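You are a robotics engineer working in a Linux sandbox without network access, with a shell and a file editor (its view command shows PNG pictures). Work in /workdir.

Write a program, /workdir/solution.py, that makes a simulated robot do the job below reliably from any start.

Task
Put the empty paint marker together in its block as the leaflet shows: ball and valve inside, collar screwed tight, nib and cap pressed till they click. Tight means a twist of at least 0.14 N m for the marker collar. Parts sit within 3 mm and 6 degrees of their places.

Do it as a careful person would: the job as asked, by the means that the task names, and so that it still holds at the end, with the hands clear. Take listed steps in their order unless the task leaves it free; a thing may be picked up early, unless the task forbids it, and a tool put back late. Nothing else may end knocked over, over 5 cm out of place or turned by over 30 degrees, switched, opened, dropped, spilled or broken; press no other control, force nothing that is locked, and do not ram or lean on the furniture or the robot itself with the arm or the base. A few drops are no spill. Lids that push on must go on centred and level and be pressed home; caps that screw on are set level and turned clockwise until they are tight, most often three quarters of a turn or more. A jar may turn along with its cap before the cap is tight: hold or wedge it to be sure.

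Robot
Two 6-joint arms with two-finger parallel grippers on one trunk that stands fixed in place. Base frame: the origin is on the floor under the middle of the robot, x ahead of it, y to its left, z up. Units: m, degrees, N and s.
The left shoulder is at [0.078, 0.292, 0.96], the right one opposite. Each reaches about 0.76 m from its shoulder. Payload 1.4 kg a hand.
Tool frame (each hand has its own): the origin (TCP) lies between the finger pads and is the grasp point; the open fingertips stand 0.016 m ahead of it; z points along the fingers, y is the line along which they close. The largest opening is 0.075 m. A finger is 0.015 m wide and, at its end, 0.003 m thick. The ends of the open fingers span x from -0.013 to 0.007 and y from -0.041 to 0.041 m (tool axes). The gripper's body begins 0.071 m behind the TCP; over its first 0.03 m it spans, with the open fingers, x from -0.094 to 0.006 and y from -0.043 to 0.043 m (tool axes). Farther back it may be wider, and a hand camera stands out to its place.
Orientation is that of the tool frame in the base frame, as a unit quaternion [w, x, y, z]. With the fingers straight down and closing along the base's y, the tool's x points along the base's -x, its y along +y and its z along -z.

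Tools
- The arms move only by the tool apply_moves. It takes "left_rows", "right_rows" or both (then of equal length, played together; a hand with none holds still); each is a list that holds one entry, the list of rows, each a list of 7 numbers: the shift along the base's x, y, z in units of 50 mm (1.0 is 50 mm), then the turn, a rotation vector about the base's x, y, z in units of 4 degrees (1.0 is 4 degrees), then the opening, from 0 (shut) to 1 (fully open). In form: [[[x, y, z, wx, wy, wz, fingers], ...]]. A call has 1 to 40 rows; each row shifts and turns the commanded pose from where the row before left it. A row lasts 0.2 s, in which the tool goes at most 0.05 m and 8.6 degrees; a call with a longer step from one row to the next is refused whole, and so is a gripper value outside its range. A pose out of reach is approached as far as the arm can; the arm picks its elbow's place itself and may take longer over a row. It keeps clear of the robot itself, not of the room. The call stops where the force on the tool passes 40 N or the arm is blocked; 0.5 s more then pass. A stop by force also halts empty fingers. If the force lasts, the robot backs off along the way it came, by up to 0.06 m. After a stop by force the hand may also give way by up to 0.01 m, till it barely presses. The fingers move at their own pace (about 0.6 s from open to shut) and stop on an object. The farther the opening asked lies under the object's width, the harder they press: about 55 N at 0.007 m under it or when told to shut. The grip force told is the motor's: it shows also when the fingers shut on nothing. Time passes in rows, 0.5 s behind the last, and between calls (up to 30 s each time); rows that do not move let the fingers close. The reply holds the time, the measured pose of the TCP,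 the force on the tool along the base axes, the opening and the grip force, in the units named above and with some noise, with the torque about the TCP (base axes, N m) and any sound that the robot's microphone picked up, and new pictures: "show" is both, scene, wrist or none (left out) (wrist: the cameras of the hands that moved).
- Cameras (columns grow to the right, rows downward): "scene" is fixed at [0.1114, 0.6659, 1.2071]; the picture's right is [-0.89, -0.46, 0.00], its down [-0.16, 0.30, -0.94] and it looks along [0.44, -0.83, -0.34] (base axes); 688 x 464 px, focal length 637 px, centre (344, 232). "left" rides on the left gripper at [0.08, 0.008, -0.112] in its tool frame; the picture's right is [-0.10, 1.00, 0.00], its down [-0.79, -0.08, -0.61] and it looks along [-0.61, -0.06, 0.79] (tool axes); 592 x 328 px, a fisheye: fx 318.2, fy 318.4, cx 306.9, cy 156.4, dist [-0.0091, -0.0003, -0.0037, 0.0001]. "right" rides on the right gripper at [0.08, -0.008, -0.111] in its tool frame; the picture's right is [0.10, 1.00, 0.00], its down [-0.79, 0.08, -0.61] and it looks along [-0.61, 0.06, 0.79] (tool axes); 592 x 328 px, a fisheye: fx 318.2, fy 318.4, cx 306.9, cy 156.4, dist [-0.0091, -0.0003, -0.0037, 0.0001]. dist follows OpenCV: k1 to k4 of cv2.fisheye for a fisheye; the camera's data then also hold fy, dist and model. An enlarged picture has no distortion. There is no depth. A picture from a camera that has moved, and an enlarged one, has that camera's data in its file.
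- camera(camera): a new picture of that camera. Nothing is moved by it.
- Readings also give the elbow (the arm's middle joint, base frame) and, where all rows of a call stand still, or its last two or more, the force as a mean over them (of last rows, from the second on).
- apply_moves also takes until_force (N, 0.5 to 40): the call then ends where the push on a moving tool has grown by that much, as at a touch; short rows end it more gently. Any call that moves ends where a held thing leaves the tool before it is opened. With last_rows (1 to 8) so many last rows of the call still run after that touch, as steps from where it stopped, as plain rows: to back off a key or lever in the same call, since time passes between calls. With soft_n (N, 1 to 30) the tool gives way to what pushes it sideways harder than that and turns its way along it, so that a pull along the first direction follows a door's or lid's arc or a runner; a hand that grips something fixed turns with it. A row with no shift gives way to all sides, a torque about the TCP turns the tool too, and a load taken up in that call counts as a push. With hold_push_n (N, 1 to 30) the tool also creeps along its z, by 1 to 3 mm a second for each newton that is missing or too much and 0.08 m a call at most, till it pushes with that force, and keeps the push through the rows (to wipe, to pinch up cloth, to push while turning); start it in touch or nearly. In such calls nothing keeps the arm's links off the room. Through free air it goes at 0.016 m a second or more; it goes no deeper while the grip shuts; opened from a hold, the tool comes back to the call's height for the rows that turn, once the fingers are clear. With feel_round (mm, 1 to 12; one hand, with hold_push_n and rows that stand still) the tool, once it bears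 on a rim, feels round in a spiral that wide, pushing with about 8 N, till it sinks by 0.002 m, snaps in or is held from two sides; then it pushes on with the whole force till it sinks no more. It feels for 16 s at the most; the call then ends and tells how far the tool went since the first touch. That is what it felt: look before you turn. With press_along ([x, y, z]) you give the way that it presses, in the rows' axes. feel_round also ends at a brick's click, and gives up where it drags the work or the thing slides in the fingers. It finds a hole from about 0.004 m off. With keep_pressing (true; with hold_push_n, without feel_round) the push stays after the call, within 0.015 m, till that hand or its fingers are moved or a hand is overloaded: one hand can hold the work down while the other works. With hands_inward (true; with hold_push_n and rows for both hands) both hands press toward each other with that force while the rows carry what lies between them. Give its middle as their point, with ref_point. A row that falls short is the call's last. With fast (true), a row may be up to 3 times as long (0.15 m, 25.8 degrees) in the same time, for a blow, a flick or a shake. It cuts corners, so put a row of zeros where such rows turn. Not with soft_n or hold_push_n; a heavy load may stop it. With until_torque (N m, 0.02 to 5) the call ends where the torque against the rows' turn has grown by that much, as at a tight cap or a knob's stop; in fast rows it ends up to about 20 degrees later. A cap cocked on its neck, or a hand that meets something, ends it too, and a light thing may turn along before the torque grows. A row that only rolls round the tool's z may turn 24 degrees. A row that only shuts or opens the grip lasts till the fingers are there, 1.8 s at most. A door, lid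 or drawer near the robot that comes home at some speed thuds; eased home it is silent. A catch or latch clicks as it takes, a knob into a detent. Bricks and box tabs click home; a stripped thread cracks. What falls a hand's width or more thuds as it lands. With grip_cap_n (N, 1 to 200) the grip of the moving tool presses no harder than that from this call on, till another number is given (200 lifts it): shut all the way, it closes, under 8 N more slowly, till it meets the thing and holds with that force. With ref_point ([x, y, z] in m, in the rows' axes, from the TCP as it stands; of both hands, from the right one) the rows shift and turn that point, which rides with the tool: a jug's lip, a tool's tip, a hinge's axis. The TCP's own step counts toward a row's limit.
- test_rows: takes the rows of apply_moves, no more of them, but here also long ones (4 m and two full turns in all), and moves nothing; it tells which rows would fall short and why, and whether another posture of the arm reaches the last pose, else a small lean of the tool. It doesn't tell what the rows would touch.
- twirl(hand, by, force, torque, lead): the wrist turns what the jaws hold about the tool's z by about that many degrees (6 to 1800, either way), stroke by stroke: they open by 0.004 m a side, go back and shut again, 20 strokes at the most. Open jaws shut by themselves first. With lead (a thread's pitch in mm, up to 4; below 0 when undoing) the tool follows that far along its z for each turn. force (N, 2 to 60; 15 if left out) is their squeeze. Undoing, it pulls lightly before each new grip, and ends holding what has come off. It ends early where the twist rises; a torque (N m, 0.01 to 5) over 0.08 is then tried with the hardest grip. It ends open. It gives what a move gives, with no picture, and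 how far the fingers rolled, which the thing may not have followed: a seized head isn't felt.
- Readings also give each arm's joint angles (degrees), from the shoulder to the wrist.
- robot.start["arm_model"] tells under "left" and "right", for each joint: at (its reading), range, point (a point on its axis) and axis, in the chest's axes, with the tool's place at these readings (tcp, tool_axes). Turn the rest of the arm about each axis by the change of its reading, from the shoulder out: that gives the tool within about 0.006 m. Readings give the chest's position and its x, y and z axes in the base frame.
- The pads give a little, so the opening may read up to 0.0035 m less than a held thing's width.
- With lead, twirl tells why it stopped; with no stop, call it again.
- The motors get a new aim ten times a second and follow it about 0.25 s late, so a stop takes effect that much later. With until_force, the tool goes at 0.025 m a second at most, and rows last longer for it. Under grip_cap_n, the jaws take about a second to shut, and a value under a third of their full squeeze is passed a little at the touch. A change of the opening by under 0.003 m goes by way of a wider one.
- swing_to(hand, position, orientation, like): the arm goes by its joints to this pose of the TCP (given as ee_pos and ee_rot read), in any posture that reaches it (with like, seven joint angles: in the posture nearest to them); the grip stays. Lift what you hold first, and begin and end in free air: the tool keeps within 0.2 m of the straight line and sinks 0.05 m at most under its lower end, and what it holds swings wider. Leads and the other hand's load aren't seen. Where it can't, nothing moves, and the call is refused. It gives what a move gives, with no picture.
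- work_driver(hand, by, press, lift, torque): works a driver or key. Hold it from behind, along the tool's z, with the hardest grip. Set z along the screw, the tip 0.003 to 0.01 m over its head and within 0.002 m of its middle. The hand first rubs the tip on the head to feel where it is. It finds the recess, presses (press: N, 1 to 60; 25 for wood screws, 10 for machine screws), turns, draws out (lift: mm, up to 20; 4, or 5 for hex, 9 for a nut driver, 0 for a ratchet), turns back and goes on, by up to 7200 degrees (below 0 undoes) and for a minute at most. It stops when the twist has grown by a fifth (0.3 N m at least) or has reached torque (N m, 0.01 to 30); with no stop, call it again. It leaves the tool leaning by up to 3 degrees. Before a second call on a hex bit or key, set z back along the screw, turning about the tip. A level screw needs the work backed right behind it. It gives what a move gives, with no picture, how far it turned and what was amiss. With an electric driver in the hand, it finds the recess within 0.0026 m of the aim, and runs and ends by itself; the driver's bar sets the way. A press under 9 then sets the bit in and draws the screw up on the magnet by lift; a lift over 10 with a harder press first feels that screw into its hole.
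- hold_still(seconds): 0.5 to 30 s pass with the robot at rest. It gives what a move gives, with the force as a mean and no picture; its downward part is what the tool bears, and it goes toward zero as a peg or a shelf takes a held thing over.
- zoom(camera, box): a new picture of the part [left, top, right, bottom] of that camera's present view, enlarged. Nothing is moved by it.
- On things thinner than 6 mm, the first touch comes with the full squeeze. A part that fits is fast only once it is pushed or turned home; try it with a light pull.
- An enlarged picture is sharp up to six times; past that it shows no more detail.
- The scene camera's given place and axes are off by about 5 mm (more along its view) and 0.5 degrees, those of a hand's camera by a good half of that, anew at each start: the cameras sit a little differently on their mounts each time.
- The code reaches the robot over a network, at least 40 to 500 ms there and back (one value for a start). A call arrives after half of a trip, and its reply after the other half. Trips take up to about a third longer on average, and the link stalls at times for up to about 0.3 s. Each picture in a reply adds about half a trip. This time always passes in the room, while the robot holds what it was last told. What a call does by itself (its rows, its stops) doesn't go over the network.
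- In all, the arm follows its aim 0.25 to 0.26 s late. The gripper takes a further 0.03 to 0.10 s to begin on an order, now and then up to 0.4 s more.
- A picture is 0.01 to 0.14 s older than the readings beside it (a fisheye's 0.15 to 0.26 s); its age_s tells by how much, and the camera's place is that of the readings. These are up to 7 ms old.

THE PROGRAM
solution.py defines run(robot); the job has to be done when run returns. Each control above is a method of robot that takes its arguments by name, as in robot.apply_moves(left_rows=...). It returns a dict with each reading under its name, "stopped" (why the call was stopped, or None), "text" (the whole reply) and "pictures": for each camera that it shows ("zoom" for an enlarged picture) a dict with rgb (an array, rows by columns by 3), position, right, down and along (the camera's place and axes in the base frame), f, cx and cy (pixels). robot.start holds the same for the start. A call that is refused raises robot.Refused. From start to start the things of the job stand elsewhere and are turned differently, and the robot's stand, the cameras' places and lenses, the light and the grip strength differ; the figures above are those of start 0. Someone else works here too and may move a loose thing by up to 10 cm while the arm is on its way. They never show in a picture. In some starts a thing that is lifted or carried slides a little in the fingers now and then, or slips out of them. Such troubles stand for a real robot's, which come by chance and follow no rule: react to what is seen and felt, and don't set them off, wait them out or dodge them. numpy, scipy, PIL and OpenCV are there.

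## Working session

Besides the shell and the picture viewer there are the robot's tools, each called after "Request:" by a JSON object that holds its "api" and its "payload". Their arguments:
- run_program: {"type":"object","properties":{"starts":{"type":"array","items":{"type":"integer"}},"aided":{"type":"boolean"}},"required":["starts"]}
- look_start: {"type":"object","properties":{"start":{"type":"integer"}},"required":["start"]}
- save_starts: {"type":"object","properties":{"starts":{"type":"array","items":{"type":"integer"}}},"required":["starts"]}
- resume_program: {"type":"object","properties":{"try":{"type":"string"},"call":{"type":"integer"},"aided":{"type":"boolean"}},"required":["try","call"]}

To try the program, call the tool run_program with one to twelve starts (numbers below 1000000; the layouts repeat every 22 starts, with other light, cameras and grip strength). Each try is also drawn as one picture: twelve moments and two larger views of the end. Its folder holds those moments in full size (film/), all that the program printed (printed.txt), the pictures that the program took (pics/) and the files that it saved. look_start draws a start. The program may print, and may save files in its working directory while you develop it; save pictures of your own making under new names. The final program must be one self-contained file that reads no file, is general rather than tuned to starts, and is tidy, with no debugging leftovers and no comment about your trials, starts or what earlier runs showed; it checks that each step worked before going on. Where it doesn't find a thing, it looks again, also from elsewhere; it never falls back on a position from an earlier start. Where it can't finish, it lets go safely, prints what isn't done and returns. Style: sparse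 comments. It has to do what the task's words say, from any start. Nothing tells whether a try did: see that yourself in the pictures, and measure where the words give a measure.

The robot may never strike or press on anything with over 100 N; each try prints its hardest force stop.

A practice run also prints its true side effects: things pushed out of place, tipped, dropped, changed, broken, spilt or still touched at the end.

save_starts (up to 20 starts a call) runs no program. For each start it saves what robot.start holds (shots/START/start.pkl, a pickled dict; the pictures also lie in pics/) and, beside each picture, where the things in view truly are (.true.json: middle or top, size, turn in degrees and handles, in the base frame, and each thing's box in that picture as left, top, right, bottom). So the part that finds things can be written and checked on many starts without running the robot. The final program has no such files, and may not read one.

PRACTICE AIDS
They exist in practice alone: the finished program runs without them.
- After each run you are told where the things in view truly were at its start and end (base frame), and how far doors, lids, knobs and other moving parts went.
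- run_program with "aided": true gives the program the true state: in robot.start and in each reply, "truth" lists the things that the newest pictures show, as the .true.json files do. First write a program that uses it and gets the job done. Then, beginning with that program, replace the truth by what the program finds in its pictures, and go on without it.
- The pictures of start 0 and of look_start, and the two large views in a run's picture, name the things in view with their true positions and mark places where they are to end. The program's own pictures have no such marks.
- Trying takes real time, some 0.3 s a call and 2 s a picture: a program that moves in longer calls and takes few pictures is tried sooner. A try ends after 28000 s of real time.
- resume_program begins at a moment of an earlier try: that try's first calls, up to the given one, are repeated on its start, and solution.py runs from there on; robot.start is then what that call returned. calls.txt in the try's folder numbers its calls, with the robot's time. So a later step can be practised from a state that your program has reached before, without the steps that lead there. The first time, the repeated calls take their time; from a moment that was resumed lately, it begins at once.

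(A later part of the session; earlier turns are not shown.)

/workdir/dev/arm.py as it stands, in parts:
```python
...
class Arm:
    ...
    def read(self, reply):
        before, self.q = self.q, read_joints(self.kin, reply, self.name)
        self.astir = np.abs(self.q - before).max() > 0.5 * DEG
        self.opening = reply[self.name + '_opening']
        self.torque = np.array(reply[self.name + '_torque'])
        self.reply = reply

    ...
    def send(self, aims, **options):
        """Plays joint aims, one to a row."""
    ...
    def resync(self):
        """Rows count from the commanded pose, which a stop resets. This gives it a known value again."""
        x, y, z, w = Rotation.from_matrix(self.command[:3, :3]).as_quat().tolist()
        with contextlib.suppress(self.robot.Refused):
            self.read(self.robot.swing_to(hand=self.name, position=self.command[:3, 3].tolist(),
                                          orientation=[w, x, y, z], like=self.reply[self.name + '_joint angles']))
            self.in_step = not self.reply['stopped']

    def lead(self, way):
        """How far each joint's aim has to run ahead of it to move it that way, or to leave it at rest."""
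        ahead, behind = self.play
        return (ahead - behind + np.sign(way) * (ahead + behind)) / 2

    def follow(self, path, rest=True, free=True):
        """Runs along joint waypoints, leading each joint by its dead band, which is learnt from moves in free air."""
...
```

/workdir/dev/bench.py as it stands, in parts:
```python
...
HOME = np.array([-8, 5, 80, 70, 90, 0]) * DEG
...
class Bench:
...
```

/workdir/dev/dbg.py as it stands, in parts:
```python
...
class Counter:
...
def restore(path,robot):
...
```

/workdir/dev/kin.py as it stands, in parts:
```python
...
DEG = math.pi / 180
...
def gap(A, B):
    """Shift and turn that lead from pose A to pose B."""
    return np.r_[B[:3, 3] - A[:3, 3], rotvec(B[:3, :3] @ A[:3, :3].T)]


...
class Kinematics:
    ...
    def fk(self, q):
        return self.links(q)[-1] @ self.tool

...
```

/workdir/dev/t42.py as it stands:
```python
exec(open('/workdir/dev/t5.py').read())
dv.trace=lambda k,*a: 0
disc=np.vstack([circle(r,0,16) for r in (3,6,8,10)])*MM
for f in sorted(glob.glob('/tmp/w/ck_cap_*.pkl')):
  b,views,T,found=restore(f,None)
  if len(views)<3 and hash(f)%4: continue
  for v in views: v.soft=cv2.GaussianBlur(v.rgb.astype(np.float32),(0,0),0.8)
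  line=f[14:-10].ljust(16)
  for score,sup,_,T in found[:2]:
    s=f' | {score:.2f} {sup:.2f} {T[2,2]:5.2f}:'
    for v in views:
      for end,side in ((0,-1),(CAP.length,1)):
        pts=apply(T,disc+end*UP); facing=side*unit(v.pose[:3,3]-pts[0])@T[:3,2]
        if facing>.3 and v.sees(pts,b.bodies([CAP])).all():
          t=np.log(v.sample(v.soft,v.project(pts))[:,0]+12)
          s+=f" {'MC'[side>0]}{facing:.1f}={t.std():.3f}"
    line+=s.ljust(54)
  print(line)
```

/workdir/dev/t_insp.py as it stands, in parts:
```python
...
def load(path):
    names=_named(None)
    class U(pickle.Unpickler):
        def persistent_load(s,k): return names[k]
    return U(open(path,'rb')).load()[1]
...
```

```bash
cd /workdir && python - <<'E'
s=open('dev/t42.py').read()
s=s.replace("""s+=f" {'MC'[side>0]}{facing:.1f}={t.std():.3f}\"""","""A=np.c_[disc[:,:2],np.ones(len(t))]; s+=f" {'MC'[side>0]}{facing:.1f}={np.std(t-A@np.linalg.lstsq(A,t,rcond=None)[0]):.3f}\"""").replace("if len(views)<3 and hash(f)%4: continue","if len(views)<3 and hash(f)%3: continue")
open('dev/t42.py','w').write(s)
E
python dev/t42.py | cut -c5-125
```

```text
start147     | 1.76 0.77 -0.00: M0.8=0.072                         | 1.57 0.63  0.02: C0.8=0.080                        
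start148     | 1.79 0.87 -0.01: C0.5=0.011 C0.8=0.017              | 1.54 0.54  0.06: M0.4=0.010 M0.7=0.015             
start149     | 1.74 0.79  1.00: C0.8=0.014 C0.6=0.017              | 1.35 0.50 -1.00: M0.8=0.013 M0.6=0.017             
start152     | 1.79 0.78 -0.00: M0.6=0.103 M0.8=0.087              | 1.63 0.72  0.02: C0.6=0.100 C0.8=0.104             
start153     | 1.78 0.87 -0.01: C0.6=0.007 C0.8=0.005              | 1.56 0.54  0.06: M0.6=0.006 M0.7=0.006             
start159     | 1.75 0.77 -0.00: M0.3=0.099 M0.6=0.090              | 1.62 0.70  0.03: C0.4=0.103 C0.6=0.091             
start163     | 1.77 0.76 -0.00: M0.6=0.036 M0.8=0.068              | 1.63 0.71  0.06: C0.6=0.036 C0.8=0.070             
start220     | 1.70 0.75  1.00: C0.8=0.014 C0.6=0.008              | 1.33 0.48 -1.00: M0.8=0.013 M0.6=0.007             
start225     | 1.77 0.78 -0.00: M0.3=0.083 M0.5=0.094              | 1.61 0.69  0.03: C0.4=0.098 C0.6=0.093             
start229     | 1.76 0.75  0.00: M0.6=0.034 M0.8=0.061              | 1.61 0.69  0.05: C0.6=0.053 C0.8=0.061             
start236     | 1.79 0.87 -0.01: C0.5=0.014 C0.8=0.019              | 1.48 0.48  0.06: M0.4=0.013 M0.8=0.017             
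start2009    | 1.78 0.83  1.00: C0.9=0.010 C0.6=0.005              | 1.35 0.50 -1.00: M0.9=0.010 M0.6=0.007             
start257     | 1.77 0.79 -0.00: M0.8=0.070                         | 1.57 0.63  0.01: C0.8=0.090                        
start29      | 1.76 0.81  1.00: C0.8=0.011 C0.6=0.008              | 1.35 0.50 -1.00: M0.8=0.011 M0.6=0.006             
start30015   | 1.79 0.84  1.00: C0.8=0.017 C0.6=0.006              | 1.38 0.53 -1.00: M0.8=0.016 M0.6=0.007             
start64      | 1.79 0.78 -0.00: M0.6=0.093 M0.8=0.096              | 1.63 0.72  0.02: C0.6=0.091 C0.8=0.107             
start253     | 1.79 0.87 -0.01: C0.6=0.011 C0.8=0.013              | 1.67 0.65  0.08: M0.6=0.011 M0.7=0.014             
start254     | 1.81 0.85  1.00: C1.0=0.007 C0.5=0.008              | 1.36 0.51 -1.00: M1.0=0.007 M0.5=0.007             
start258     | 1.80 0.88 -0.01: C0.5=0.013 C0.8=0.018              | 1.58 0.58  0.05: M0.4=0.011 M0.7=0.016             
start262     | 1.78 0.77 -0.00: M0.6=0.098 M0.8=0.098              | 1.60 0.69  0.02: C0.6=0.095 C0.8=0.103             
start263     | 1.77 0.86 -0.00: C0.6=0.005 C0.9=0.007              | 1.57 0.54  0.06: M0.6=0.005 M0.8=0.009             
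start279     | 1.77 0.78 -0.00: M0.8=0.076                         | 1.57 0.63  0.02: C0.8=0.086                        
start301     | 1.75 0.77 -0.00: M0.8=0.064                         | 1.54 0.61  0.01: C0.8=0.068                        
start1011    | 1.78 0.87 -0.01: C0.6=0.006 C0.8=0.006              | 1.70 0.68  0.06: M0.6=0.006 M0.7=0.009             
start264     | 1.80 0.84  1.00: C0.8=0.012 C0.6=0.008              | 1.44 0.59 -1.00: M0.8=0.011 M0.6=0.008             
start269     | 1.79 0.81 -0.00: M0.3=0.099 M0.5=0.089              | 1.78 0.86  0.04: C0.4=0.112 C0.6=0.091             
start273     | 1.84 0.83 -0.00: M0.5=0.042 M0.8=0.066              | 1.79 0.87  0.03: C0.5=0.044 C0.8=0.065             
start275     | 1.85 0.94 -0.01: C0.6=0.006 C0.7=0.008              | 1.73 0.71  0.07: M0.6=0.006 M0.7=0.008             
start321     | 1.80 0.85  1.00: C0.6=0.005                         | 1.38 0.53 -1.00: M0.7=0.005                        
start323     | 1.75 0.76 -0.00: M0.8=0.072                         | 1.53 0.59  0.00: C0.8=0.080                        
start324     | 1.80 0.87 -0.01: C0.5=0.014 C0.8=0.018              | 1.55 0.55  0.05: M0.4=0.011 M0.8=0.018             
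start326     | 1.77 0.82  1.00: C0.9=0.008 C0.6=0.007              | 1.38 0.52 -1.00: M0.9=0.008 M0.7=0.007             
start328     | 1.80 0.79 -0.00: M0.6=0.099 M0.8=0.095              | 1.60 0.69  0.01: C0.6=0.096 C0.8=0.107             
start329     | 1.78 0.87 -0.01: C0.6=0.010 C0.8=0.009              | 1.57 0.54  0.02: M0.6=0.007 M0.8=0.010             
start335     | 1.77 0.79 -0.00: M0.3=0.096 M0.5=0.099              | 1.60 0.67  0.02: C0.3=0.093 C0.5=0.095             
start310407  | 1.77 0.76  0.00: M0.6=0.036 M0.8=0.059              | 1.60 0.68  0.01: C0.6=0.035 C0.8=0.061             
start490902  | 1.81 0.88 -0.01: C0.5=0.014 C0.8=0.019              | 1.58 0.57  0.05: M0.4=0.015 M0.7=0.017             
start499301  | 1.84 0.92 -0.01: C0.6=0.008 C0.7=0.007              | 1.71 0.69  0.07: M0.6=0.008 M0.7=0.007             
start556356  | 1.79 0.78 -0.00: M0.6=0.096 M0.8=0.103              | 1.64 0.73  0.02: C0.6=0.094 C0.8=0.111             
start725310  | 1.75 0.83  1.00: C0.9=0.010 C0.6=0.007              | 1.37 0.55 -1.00: M0.9=0.010 M0.6=0.007             
start737817  | 1.75 0.82  1.00: C0.9=0.007 C0.9=0.024              | 1.39 0.55 -1.00: M0.9=0.008 M0.9=0.021             
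start111385  | 1.78 0.87 -0.01: C0.6=0.005 C0.8=0.005              | 1.58 0.56  0.08: M0.5=0.005 M0.7=0.006             
start559654  | 1.75 0.80  1.00: C0.8=0.008 C0.6=0.010              | 1.34 0.49 -1.00: M0.8=0.009 M0.6=0.010             
start57088   | 1.78 0.77 -0.00: M0.6=0.104 M0.8=0.092              | 1.63 0.71  0.02: C0.6=0.100 C0.8=0.110             
start586645  | 1.79 0.87 -0.01:                                    | 1.54 0.55  0.06:                                   
start586645  | 1.79 0.87 -0.01: C0.6=0.012 C0.8=0.012              | 1.64 0.62  0.09: M0.5=0.013 M0.7=0.013             
start626909  | 1.74 0.79  1.00: C0.9=0.010 C0.6=0.011              | 1.39 0.54 -1.00: M0.9=0.010 M0.6=0.011             
start696893  | 1.78 0.88 -0.01: C0.6=0.007 C0.9=0.008              | 1.55 0.53  0.06: M0.6=0.007 M0.8=0.007             
start70059   | 1.77 0.85 -0.01: C0.8=0.011 C0.7=0.009              | 1.66 0.63  0.06: M0.7=0.010 M0.7=0.010             
```

```bash
cd /workdir; cat dev/e21.py; python - <<'E'
import pickle,numpy as np
np.set_printoptions(precision=1,suppress=True,linewidth=200)
S=pickle.load(open('/workdir/runs/072_start586645/sent.pkl','rb'))
for i,(n,q,a,t,J) in enumerate(S):
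    if n=='right' and np.degrees(a[2])<48 and np.degrees(q[2])>10: print(i,np.degrees(a),np.degrees(q-a))
E
```

```text
def run(robot):
    b=Bench(robot); a=b.arms[1]
    def go(q,step=3):
        n=int(np.abs(q-a.aim).max()/(step*DEG))+2
        a.send(list(np.linspace(a.aim,q,n)[1:])+[q]*2)
    b.arms[0].follow(list(np.linspace(b.arms[0].q,HOME,12)[1:]))
    for base in ([23,42,50,56,70,-38],[0,30,50,20,90,0],[10,50,50,40,110,60]):
        base=np.array(base,float)*DEG
        def ref():
            go(base+np.array([2,-8,10,-8,3,3])*DEG); go(base,1); return a.kin.fk(a.q)
        go(base); a.resync(); ref(); T0=ref(); print('base',base/DEG)
        for e in (34,32,30,29,28,27,26,24,22):
            d=50-e; q=base+np.array([0,d*0.48-2,-d,d*0.52,0,0])*DEG
            try:
                go(q); q1=a.q.copy(); z=a.reply['right_ee_pos'][2]; x=[l for l in a.reply['text'].split('\n') if 'allow' in l]
                for _ in range(2): a.send([a.aim])
                msg=(e,'err',(q1-q)[1:4]/DEG,'later',(a.q-q1)[1:4]/DEG,'dz %.1f'%((a.reply['right_ee_pos'][2]-z)*1000))
                print(*msg,'offset',gap(T0,ref())[:3]*1000,x[0][-15:] if x else '')
            except Trouble as t: print(e,t); break
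57 [ 12.1  55.7  44.8  70.3  74.  107.3] [ 0.   0.4 -1.   0.9  0.1 -0.2]
58 [ 12.1  55.7  44.8  70.3  74.  107.3] [ 0.1  0.4 -0.8  0.7  0.1 -0.2]
96 [25.5 59.9 40.7 80.3 85.  27.1] [ 0.1  0.3 -0.7 -0.8 -0.1  0.1]
97 [25.5 59.9 40.7 80.3 85.  27.1] [ 0.   0.3 -0.6 -0.8 -0.   0.1]
130 [ 2.7 73.1 46.9 60.8 25.1 84.6] [ 0.   0.2 -0.3 -1.   0.3  0.4]
131 [ 2.7 73.1 46.9 60.8 25.1 84.6] [ 0.   0.2 -0.  -1.1  0.3  0.4]
270 [ 3.  73.1 46.7 61.2 24.9 84.9] [ 0.   0.1  0.1 -0.1  0.1  0.2]
278 [26.8 42.8 46.7 62.  87.9  0.7] [ 0.   0.  -0.1  0.2 -0.3  0.4]
279 [26.8 42.8 46.7 62.  87.9  0.7] [-0.   0.  -0.1  0.2 -0.2  0.4]
314 [26.5 48.2 43.7 56.5 92.1  9.4] [ 0.   0.9 -0.5  0.5  0.2  0.1]
315 [26.5 48.2 43.7 56.5 92.1  9.4] [-0.   0.9 -0.3  0.5  0.2  0.1]
326 [26.4 50.2 39.8 59.1 91.7  9.3] [-0.   0.  -0.2  0.3 -0.1  0. ]
327 [26.4 50.2 39.8 59.1 91.7  9.3] [-0.   0.  -0.2  0.3 -0.1  0. ]
397 [ -3.5  65.2  41.6  78.   89.9 -11.3] [ 0.  -0.2  0.2  0.  -0.1 -0.1]
398 [ -3.5  65.2  41.6  78.   89.9 -11.3] [ 0.  -0.1  0.1  0.1 -0.1 -0.1]
399 [ -3.4  70.4  42.4  74.   90.4 -11.2] [-0.1  0.3  0.9 -0.3 -0.1 -0.2]
400 [ -3.4  70.4  42.4  74.   90.4 -11.2] [-0.1  0.3  0.9 -0.3 -0.1 -0.2]
401 [ -3.3  78.7  30.5  80.9  90.9 -10.6] [  0.2   5.5 -13.4  -3.5   1.2  -5.5]
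```

```bash
cd /workdir && cat > dev/e22.py <<'E'
def run(robot):
    robot=Counter(robot)
    J=restore('/workdir/runs/072_start586645/ck_4ins2.pkl',robot); b=J.bench; a=b.arms[1]
    S=pickle.load(open('/workdir/runs/072_start586645/sent.pkl','rb'))
    a.read(robot.hold_still(seconds=0.5)); A,B=S[400][2],S[401][2]; a.aim=A; a.command=a.kin.fk(A); a.jaw=0.0436
    up=np.array([0,-8,0,0,0,0])*DEG
    def go(q,n=1):
        a.send(list(np.linspace(a.aim,q,n+1)[1:])+[q]*2); print(q/DEG,(a.q-q)/DEG,a.reply['right_force'])
    way=np.sign(B-A); L=a.lead(way)-a.lead(0)
    try:
        go(A+up,5)
        for t in np.linspace(0,1,9)[1:]: go(A+up+(B-A)*t+L)
        go(A+up,5); go(A+up); print('fast')
        go(B+up+L,5); go(B+up); go(A+up,5); go(A,5); print('low')
        for t in np.linspace(0,1,9)[1:]: go(A+(B-A)*t+L); robot.camera(camera='right')
    except Trouble as t: print(t,a.q/DEG)
E
cat dev/build.sh; dev/build.sh e22
```

```text
#!/bin/bash
cd /workdir; cat dev/{kin,vis,shapes,find,parts,arm,bench,survey,plan,job,dbg,$1}.py > solution.py
```

Request:
{"api": "resume_program", "payload": {"try": "072_start586645", "call": 639, "aided": true}}

```text
start 586645: the program ran to its end; ended at 1240 s after 31 calls; force stops 1, the hardest at 44 N; side effects: none; picture: runs/073_start586645/film.png
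truly, at the start (base frame, m): mixing ball middle [0.547, 0.092, 0.763], turned -6.0 degrees; marker valve middle [0.579, 0.135, 0.775], turned -46.0 degrees; marker collar middle [0.459, -0.088, 0.753], turned 89.0 degrees; felt nib middle [0.465, 0.001, 0.757], turned -19.0 degrees; jumbo marker cap middle [0.524, -0.301, 0.753], turned -173.0 degrees; empty marker barrel middle [0.56, -0.06, 0.81], turned -90.0 degrees; marker filling board middle [0.56, -0.06, 0.767], turned -90.0 degrees
truly, at the end (base frame, m): marker valve middle [0.558, -0.058, 0.857], turned -61.0 degrees; marker collar middle [0.558, -0.058, 0.871], turned 18.0 degrees; felt nib middle [0.558, -0.058, 0.895], turned 18.0 degrees; jumbo marker cap middle [0.489, -0.335, 0.753], turned -80.0 degrees; empty marker barrel middle [0.558, -0.058, 0.81], turned -90.0 degrees; marker filling board middle [0.558, -0.058, 0.767], turned -90.0 degrees; paint marker leaflet middle [0.821, -0.067, 0.873], turned -91.0 degrees
[ -3.4   62.38  42.43  74.05  90.37 -11.21] [-0.02  1.34  0.09 -0.04 -0.15 -0.21] [6.7, -1.3, -0.1]
[ -2.82  65.08  40.06  76.1   91.12 -10.49] [-0.46 -1.83  1.21 -1.   -0.76 -0.81] [-4.7, -0.1, -0.5]
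[ -2.8   66.12  38.57  76.97  91.2  -10.42] [-0.46 -1.4   1.14 -0.74 -0.62 -0.45] [-5.4, -0.1, 0.6]
[ -2.78  67.15  37.08  77.83  91.27 -10.35] [-0.46 -1.61  1.24 -0.72 -0.67 -0.52] [-6.8, 0.1, -0.2]
[ -2.77  68.18  35.59  78.69  91.34 -10.28] [-0.46 -1.69  1.49 -1.41 -0.74 -0.62] [-6.9, -0.3, -1.0]
[ -2.75  69.22  34.1   79.55  91.41 -10.21] [-0.43 -1.66  1.38 -2.94 -0.63 -0.68] [-7.4, -0.8, -1.0]
[ -2.73  70.25  32.61  80.42  91.48 -10.14] [-0.37 -1.75  1.57 -4.25 -0.59 -0.73] [-6.9, -0.4, -0.3]
[ -2.71  71.28  31.12  81.28  91.55 -10.07] [-0.39 -2.16  2.28 -5.6  -0.57 -0.42] [-7.8, -0.4, -0.3]
[ -2.7   72.32  29.63  82.14  91.62 -10.  ] [-0.38 -2.38  2.59 -7.44 -0.45 -0.52] [-8.9, -0.8, -1.0]
[ -3.4   62.38  42.43  74.05  90.37 -11.21] [ 0.03  2.05 -1.61  1.06  0.51  0.4 ] [6.6, 0.7, -0.7]
[ -3.4   62.38  42.43  74.05  90.37 -11.21] [ 0.01  2.03 -1.22  1.06  0.52  0.43] [6.3, -1.0, -0.3]
fast
[ -2.7   72.32  29.63  82.14  91.62 -10.  ] [-0.38 -1.33  2.56 -7.14 -0.54 -0.62] [-7.2, 0.1, -1.6]
[ -3.27  70.65  30.51  80.94  90.94 -10.64] [ 0.   -0.01 -0.79 -6.55  0.04 -0.08] [-3.1, 0.2, -0.3]
[ -3.4   62.38  42.43  74.05  90.37 -11.21] [ 0.07  2.4  -1.81  1.    0.42  0.41] [7.1, -0.4, 0.5]
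[ -3.4   70.38  42.43  74.05  90.37 -11.21] [ 0.01 -1.33  0.88 -0.42  0.44  0.3 ] [-7.4, 1.5, -0.2]
low
[ -2.82  73.08  40.06  76.1   91.12 -10.49] [-0.29 -1.75  1.65 -1.2  -0.2  -0.29] [-5.5, -0.1, 0.3]
[ -2.8   74.12  38.57  76.97  91.2  -10.42] [-0.27 -1.46  1.11 -0.66 -0.23 -0.35] [-6.3, -0.7, 0.1]
[ -2.78  75.15  37.08  77.83  91.27 -10.35] [-0.28 -2.36  2.32 -1.42 -0.3  -0.45] [-3.4, -0.8, 0.4]
[ -2.77  76.18  35.59  78.69  91.34 -10.28] [-0.26 -1.74  1.78 -1.98 -0.36 -0.52] [-6.8, 1.1, 1.1]
[ -2.75  77.22  34.1   79.55  91.41 -10.21] [-0.27 -1.22  0.82 -3.81 -0.43 -0.59] [-7.4, -0.3, -0.2]
[ -2.73  78.25  32.61  80.42  91.48 -10.14] [-0.28 -1.85  1.58 -4.32 -0.5  -0.65] [0.8, -0.5, 0.8]
the right arm fell short: stopped in row 3 (right hand): the force on the tool passed its limit at 44 N (the readings are from after the stop); the commanded pose is now the measured one [ -2.92  90.59  11.    83.42  91.41 -13.79]
```

```bash
cd /workdir && cat > dev/e23.py <<'E'
def run(robot):
    b=Bench(robot); a=b.arms[1]; print(a.kin.low/DEG,a.kin.high/DEG)
    np.set_printoptions(precision=1)
    def go(q,step=3):
        n=int(np.abs(q-a.aim).max()/(step*DEG))+2
        a.send(list(np.linspace(a.aim,q,n)[1:])+[q]*2); a.send([q]*3)
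    b.arms[0].follow(list(np.linspace(b.arms[0].q,HOME,12)[1:]))
    for q1,q3,q4,q5 in ((55,80,90,-10),(55,70,90,-10),(55,60,90,-10),(55,45,90,-10),(35,80,90,-10),(55,80,70,60),(55,86,90,0)):
        base=np.array([-3,q1,50,q3,q4,q5],float)*DEG
        try:
            go(base); a.resync(); print('base',base/DEG)
            for e in (44,40,37,34,31,29):
                q=base+np.array([0,(50-e)*.5,e-50,0,0,0])*DEG
                go(q); print(e,(a.q-q)/DEG,gap(a.kin.fk(q),a.kin.fk(a.q))[:3]*1000,[l for l in a.reply['text'].split('\n') if not l.startswith(('left','right','chest','clock','stops so'))])
        except Trouble as t: print(e,t)
E
dev/build.sh e23
```

```text
(no output)
```

Request:
{"api": "run_program", "payload": {"starts": [586645], "aided": true}}

```text
start 586645: the program ran to its end; ended at 184 s after 106 calls; force stops 0; side effects: none; picture: runs/074_start586645/film.png
truly, at the start (base frame, m): mixing ball middle [0.547, 0.092, 0.763], turned -6.0 degrees; marker valve middle [0.579, 0.135, 0.775], turned -46.0 degrees; marker collar middle [0.459, -0.088, 0.753], turned 89.0 degrees; felt nib middle [0.465, 0.001, 0.757], turned -19.0 degrees; jumbo marker cap middle [0.524, -0.301, 0.753], turned -173.0 degrees; empty marker barrel middle [0.56, -0.06, 0.81], turned -90.0 degrees; marker filling board middle [0.56, -0.06, 0.767], turned -90.0 degrees
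truly, at the end (base frame, m): mixing ball middle [0.547, 0.092, 0.763], turned -6.0 degrees; marker valve middle [0.579, 0.135, 0.775], turned -46.0 degrees; marker collar middle [0.459, -0.088, 0.753], turned 89.0 degrees; felt nib middle [0.465, 0.001, 0.757], turned -19.0 degrees; jumbo marker cap middle [0.524, -0.301, 0.753], turned -173.0 degrees; empty marker barrel middle [0.56, -0.06, 0.81], turned -90.0 degrees; marker filling board middle [0.56, -0.06, 0.767], turned -90.0 degrees; paint marker leaflet middle [0.821, -0.067, 0.873], turned -91.0 degrees
55.  50.  80.  90. -10.]
44 [ 0.1 -1.4  0.9 -0.4  0.1  0.2] [0.1 0.5 6.6] []
40 [ 0.1 -1.   0.3 -1.   0.1  0.2] [4.6 0.3 5.8] []
37 [ 0.1 -1.1  0.5 -1.8  0.1  0.2] [7.3 0.2 5.7] []
34 [ 0.1 -1.7  1.4 -2.7  0.1  0.2] [8.7 0.4 6.6] []
31 [ 0.1 -1.4  0.8 -4.3  0.1  0.2] [17.5 -0.4  7.3] []
29 [ 0.1 -1.5  1.7 -4.9  0.1  0.2] [17.3 -0.1  4.9] []
base [ -3.  55.  50.  70.  90. -10.]
44 [ 0.1 -1.1  0.3 -0.   0.1  0.2] [0.7 0.4 7.5] []
40 [ 0.1 -1.9  1.8 -0.5  0.   0.2] [-2.   0.9  7.7] []
37 [ 0.1 -1.1  0.6 -0.5  0.1  0.2] [1.8 0.8 7.3] []
34 [ 0.1 -0.8  0.1  0.   0.   0.2] [0.8 0.7 6.6] []
31 [ 0.1 -1.3  1.1 -0.6  0.   0.2] [0.7 0.8 6.4] []
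29 [ 0.1 -1.1  0.4 -0.2  0.   0.2] [1.3 0.7 8.5] []
base [ -3.  55.  50.  60.  90. -10.]
44 [ 0.1 -1.4  0.7 -0.3  0.   0.2] [1.  0.9 9.4] []
40 [ 0.1 -1.4  1.1 -0.3  0.   0.2] [-0.7  1.   7. ] []
37 [ 0.1 -0.8 -0.   0.1 -0.   0.2] [0.9 1.  7.4] []
34 [ 0.1 -0.9  0.6 -0.1 -0.   0.2] [-0.4  0.9  5.3] []
31 [ 0.  -2.   2.2 -0.5 -0.   0.2] [-2.7  0.8  7.8] []
29 [ 0.1 -0.4 -0.8  0.3 -0.   0.2] [2.1 0.8 8.1] []
base [ -3.  55.  50.  45.  90. -10.]
44 [ 0.1 -1.3  0.8 -0.4 -0.1  0.2] [0.4 1.1 9. ] []
40 [ 0.1 -1.4  0.8 -0.7 -0.1  0.2] [1.3 1.2 9.8] []
37 [ 0.  -1.9  2.1 -0.9 -0.1  0.2] [-1.5  0.9  8.4] []
34 [ 0.1 -1.3  0.7 -0.8 -0.1  0.2] [ 2.2  1.  10.8] []
31 [ 0.1 -1.2  0.4 -0.7 -0.1  0.2] [ 2.6  1.1 11.9] []
29 [ 0.1 -1.4  1.2 -0.7 -0.1  0.2] [0.6 1.4 9. ] []
base [ -3.  35.  50.  80.  90. -10.]
44 [ 0.1 -1.3  1.3 -0.5  0.   0.2] [-2.7  0.8  4.4] []
40 [ 0.1 -0.9  0.3 -0.4  0.   0.2] [-0.4  0.5  5.4] []
37 [ 0.1 -1.   0.5 -0.3  0.   0.2] [-1.   0.8  5.9] []
34 [ 0.1 -1.1  0.5 -0.5  0.   0.2] [-0.5  0.8  6.9] []
31 [ 0.1 -0.4 -0.6 -2.   0.   0.2] [8.8 0.4 8.5] []
29 [ 0.   0.1 -0.2 -2.2 -0.   0.2] [9.6 0.1 2.7] []
base [-3. 55. 50. 80. 70. 60.]
44 [ 0.1 -1.5  1.1 -0.7  0.7 -0.5] [-0.3 -1.5  6.1] []
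40 [-0.  -1.3  1.1 -0.7  0.6 -0.6] [-0.1 -1.7  4.9] []
37 [ 0.  -1.3  1.  -1.4  0.6 -0.5] [ 3.  -1.8  4.8] []
34 [ 0.1 -0.7 -0.1 -2.5  0.6 -0.5] [10.1 -1.7  5.3] []
31 [ 0.  -0.   0.2 -3.4  0.6 -0.5] [12.2 -2.1 -1.5] []
29 [ 0.  -1.8  1.6 -4.6  0.6 -0.4] [14.3 -2.3  8. ] []
base [-3. 55. 50. 86. 90.  0.]
44 [-0.  -1.6  0.9 -5.5 -0.5  0.5] [21.8  0.4  2.6] []
40 [ 0.  -1.5  1.1 -6.5 -0.5  0.5] [25.2  0.5  1.1] []
37 [-0.  -1.3  0.8 -7.6 -0.5  0.5] [30.8  0.1  1.3] []
34 [ 0.  -1.5  1.4 -8.1 -0.5  0.5] [31.4  0.3  0.8] []
31 [ 0.  -2.   2.6 -9.2 -0.5  0.5] [32.4  0.1  0.6] []
29 [  0.   -1.2   0.4 -11.4  -0.5   0.5] [48.8 -0.7  4.1] []
```

```bash
cd /workdir && head -2 runs/074_start586645/printed.txt; python - <<'E'
import pickle,numpy as np,glob
np.set_printoptions(precision=1,suppress=True,linewidth=200)
R=[]
for f in sorted(glob.glob('/workdir/runs/0[567]*/sent.pkl')):
    S=pickle.load(open(f,'rb'))
    for i,s in enumerate(S):
        n,q,a,t=s[:4]
        if np.degrees(a[3])>70: R.append((f.split('/')[-2],i,n,np.degrees(a),np.degrees(q-a),t))
print(len(R))
A=np.array([r[3] for r in R]); E=np.array([r[4] for r in R])
for lo,hi in ((70,74),(74,78),(78,81),(81,84),(84,87),(87,92)):
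    s=f'q3 {lo}-{hi}: '
    for l2,h2 in ((25,36),(36,42),(42,50),(50,60),(60,75),(75,90),(90,140)):
        m=(A[:,3]>lo)&(A[:,3]<=hi)&(A[:,2]>l2)&(A[:,2]<=h2)
        s+=f'| {l2}: n={m.sum():4d} bad={(E[m,3]<-2).sum():3d} '
    print(s)
bad=[r for r in R if r[4][3]<-2.2 and '586645' not in r[0]]
for r in bad[::max(1,len(bad)//40)]: print(*r)
E
```

```text
[-148.  -88.    2.  -88.    2. -118.] [173. 118. 175.  88. 178. 118.]
base [ -3.  55.  50.  80.  90. -10.]
6337
q3 70-74: | 25: n=   4 bad=  0 | 36: n= 166 bad=  1 | 42: n= 175 bad=  1 | 50: n= 749 bad=  0 | 60: n= 537 bad=  0 | 75: n= 883 bad=  0 | 90: n=  68 bad=  0 
q3 74-78: | 25: n=  22 bad=  0 | 36: n= 101 bad=  2 | 42: n= 284 bad=  1 | 50: n=1429 bad=  0 | 60: n= 644 bad=  0 | 75: n=  13 bad=  0 | 90: n=   4 bad=  0 
q3 78-81: | 25: n=  25 bad=  1 | 36: n=  38 bad=  0 | 42: n= 344 bad=  0 | 50: n= 303 bad=  0 | 60: n=  26 bad=  0 | 75: n=   3 bad=  0 | 90: n=   0 bad=  0 
q3 81-84: | 25: n=   3 bad=  0 | 36: n=  25 bad=  2 | 42: n=  99 bad=  0 | 50: n=  76 bad=  0 | 60: n= 257 bad=  0 | 75: n=   0 bad=  0 | 90: n=   0 bad=  0 
q3 84-87: | 25: n=   5 bad=  3 | 36: n=   6 bad=  2 | 42: n=  18 bad=  1 | 50: n=   1 bad=  0 | 60: n=   0 bad=  0 | 75: n=   0 bad=  0 | 90: n=   0 bad=  0 
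q3 87-92: | 25: n=   0 bad=  0 | 36: n=   0 bad=  0 | 42: n=   0 bad=  0 | 50: n=   0 bad=  0 | 60: n=   0 bad=  0 | 75: n=   0 bad=  0 | 90: n=   0 bad=  0 
053_start144 104 left [ 69.4  78.6  36.   76.7 150.6 -74.4] [ 0.3 -8.9 -2.4 -4.6  5.8 -4.2] [ 0.1 -0.1 -0. ]
053_start147 332 right [-20.9  73.5  37.9  83.2  55.8  57.9] [ 0.1  0.3  0.1 -3.7 -0.  -0.1] [-0.1 -0.2 -0. ]
054_start225 128 left [ 69.3  78.5  36.2  77.  151.8 -75.4] [ 0.4 -7.7 -3.9 -3.6  5.5 -4.4] [ 0.1 -0.1  0. ]
063_start1005 414 right [  25.2   63.3   29.9   86.9   84.7 -116.9] [  4.5  -4.7  -0.9  -9.8  29.2 199.5] [ 0.3 -0.5  0. ]
063_start1005 415 right [  25.2   63.3   29.9   86.9   84.7 -116.9] [  1.2  -2.4  -1.2 -10.9  15.3 234.5] [ 0.2 -0.7 -0. ]
063_start1005 416 right [  25.2   63.3   29.9   86.9   84.7 -116.9] [ -1.1  -2.4  -0.7 -10.9   5.8 235. ] [ 0.2 -0.6 -0.1]
069_start312 163 left [ 38.9  63.4  41.5  71.7 138.5 -99.7] [-0.2 -2.6  4.  -2.2 -1.3  4.4] [-0.1  0.   0. ]
070_start320 101 right [ 56.8  62.4  49.2  86.1  96.6 -75.9] [-22.6 -25.5  11.8  -6.1  -0.4  37.1] [-0.1 -0.1 -0. ]
070_start323 585 right [-20.6  72.5  38.7  82.3  56.6  58.5] [-0.  -0.1  0.2 -2.6  0.  -0.1] [-0.1 -0.1  0. ]
071_start413368 310 right [37.3 58.  45.2 71.  94.7 31.4] [-0.  -1.6  4.2 -7.9  0.1 -0.2] [ 0.1 -0.  -0. ]
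072_start111385 333 left [30.1 51.6 40.  85.2 90.4 30.7] [-0.   0.   0.3 -2.7 -0.  -0.2] [-0.1 -0.1  0. ]
072_start696893 303 left [30.  52.2 39.8 84.7 89.7 26.3] [-0.1 -0.  -0.3 -2.5 -0.  -0.2] [-0.  -0.1 -0. ]
```

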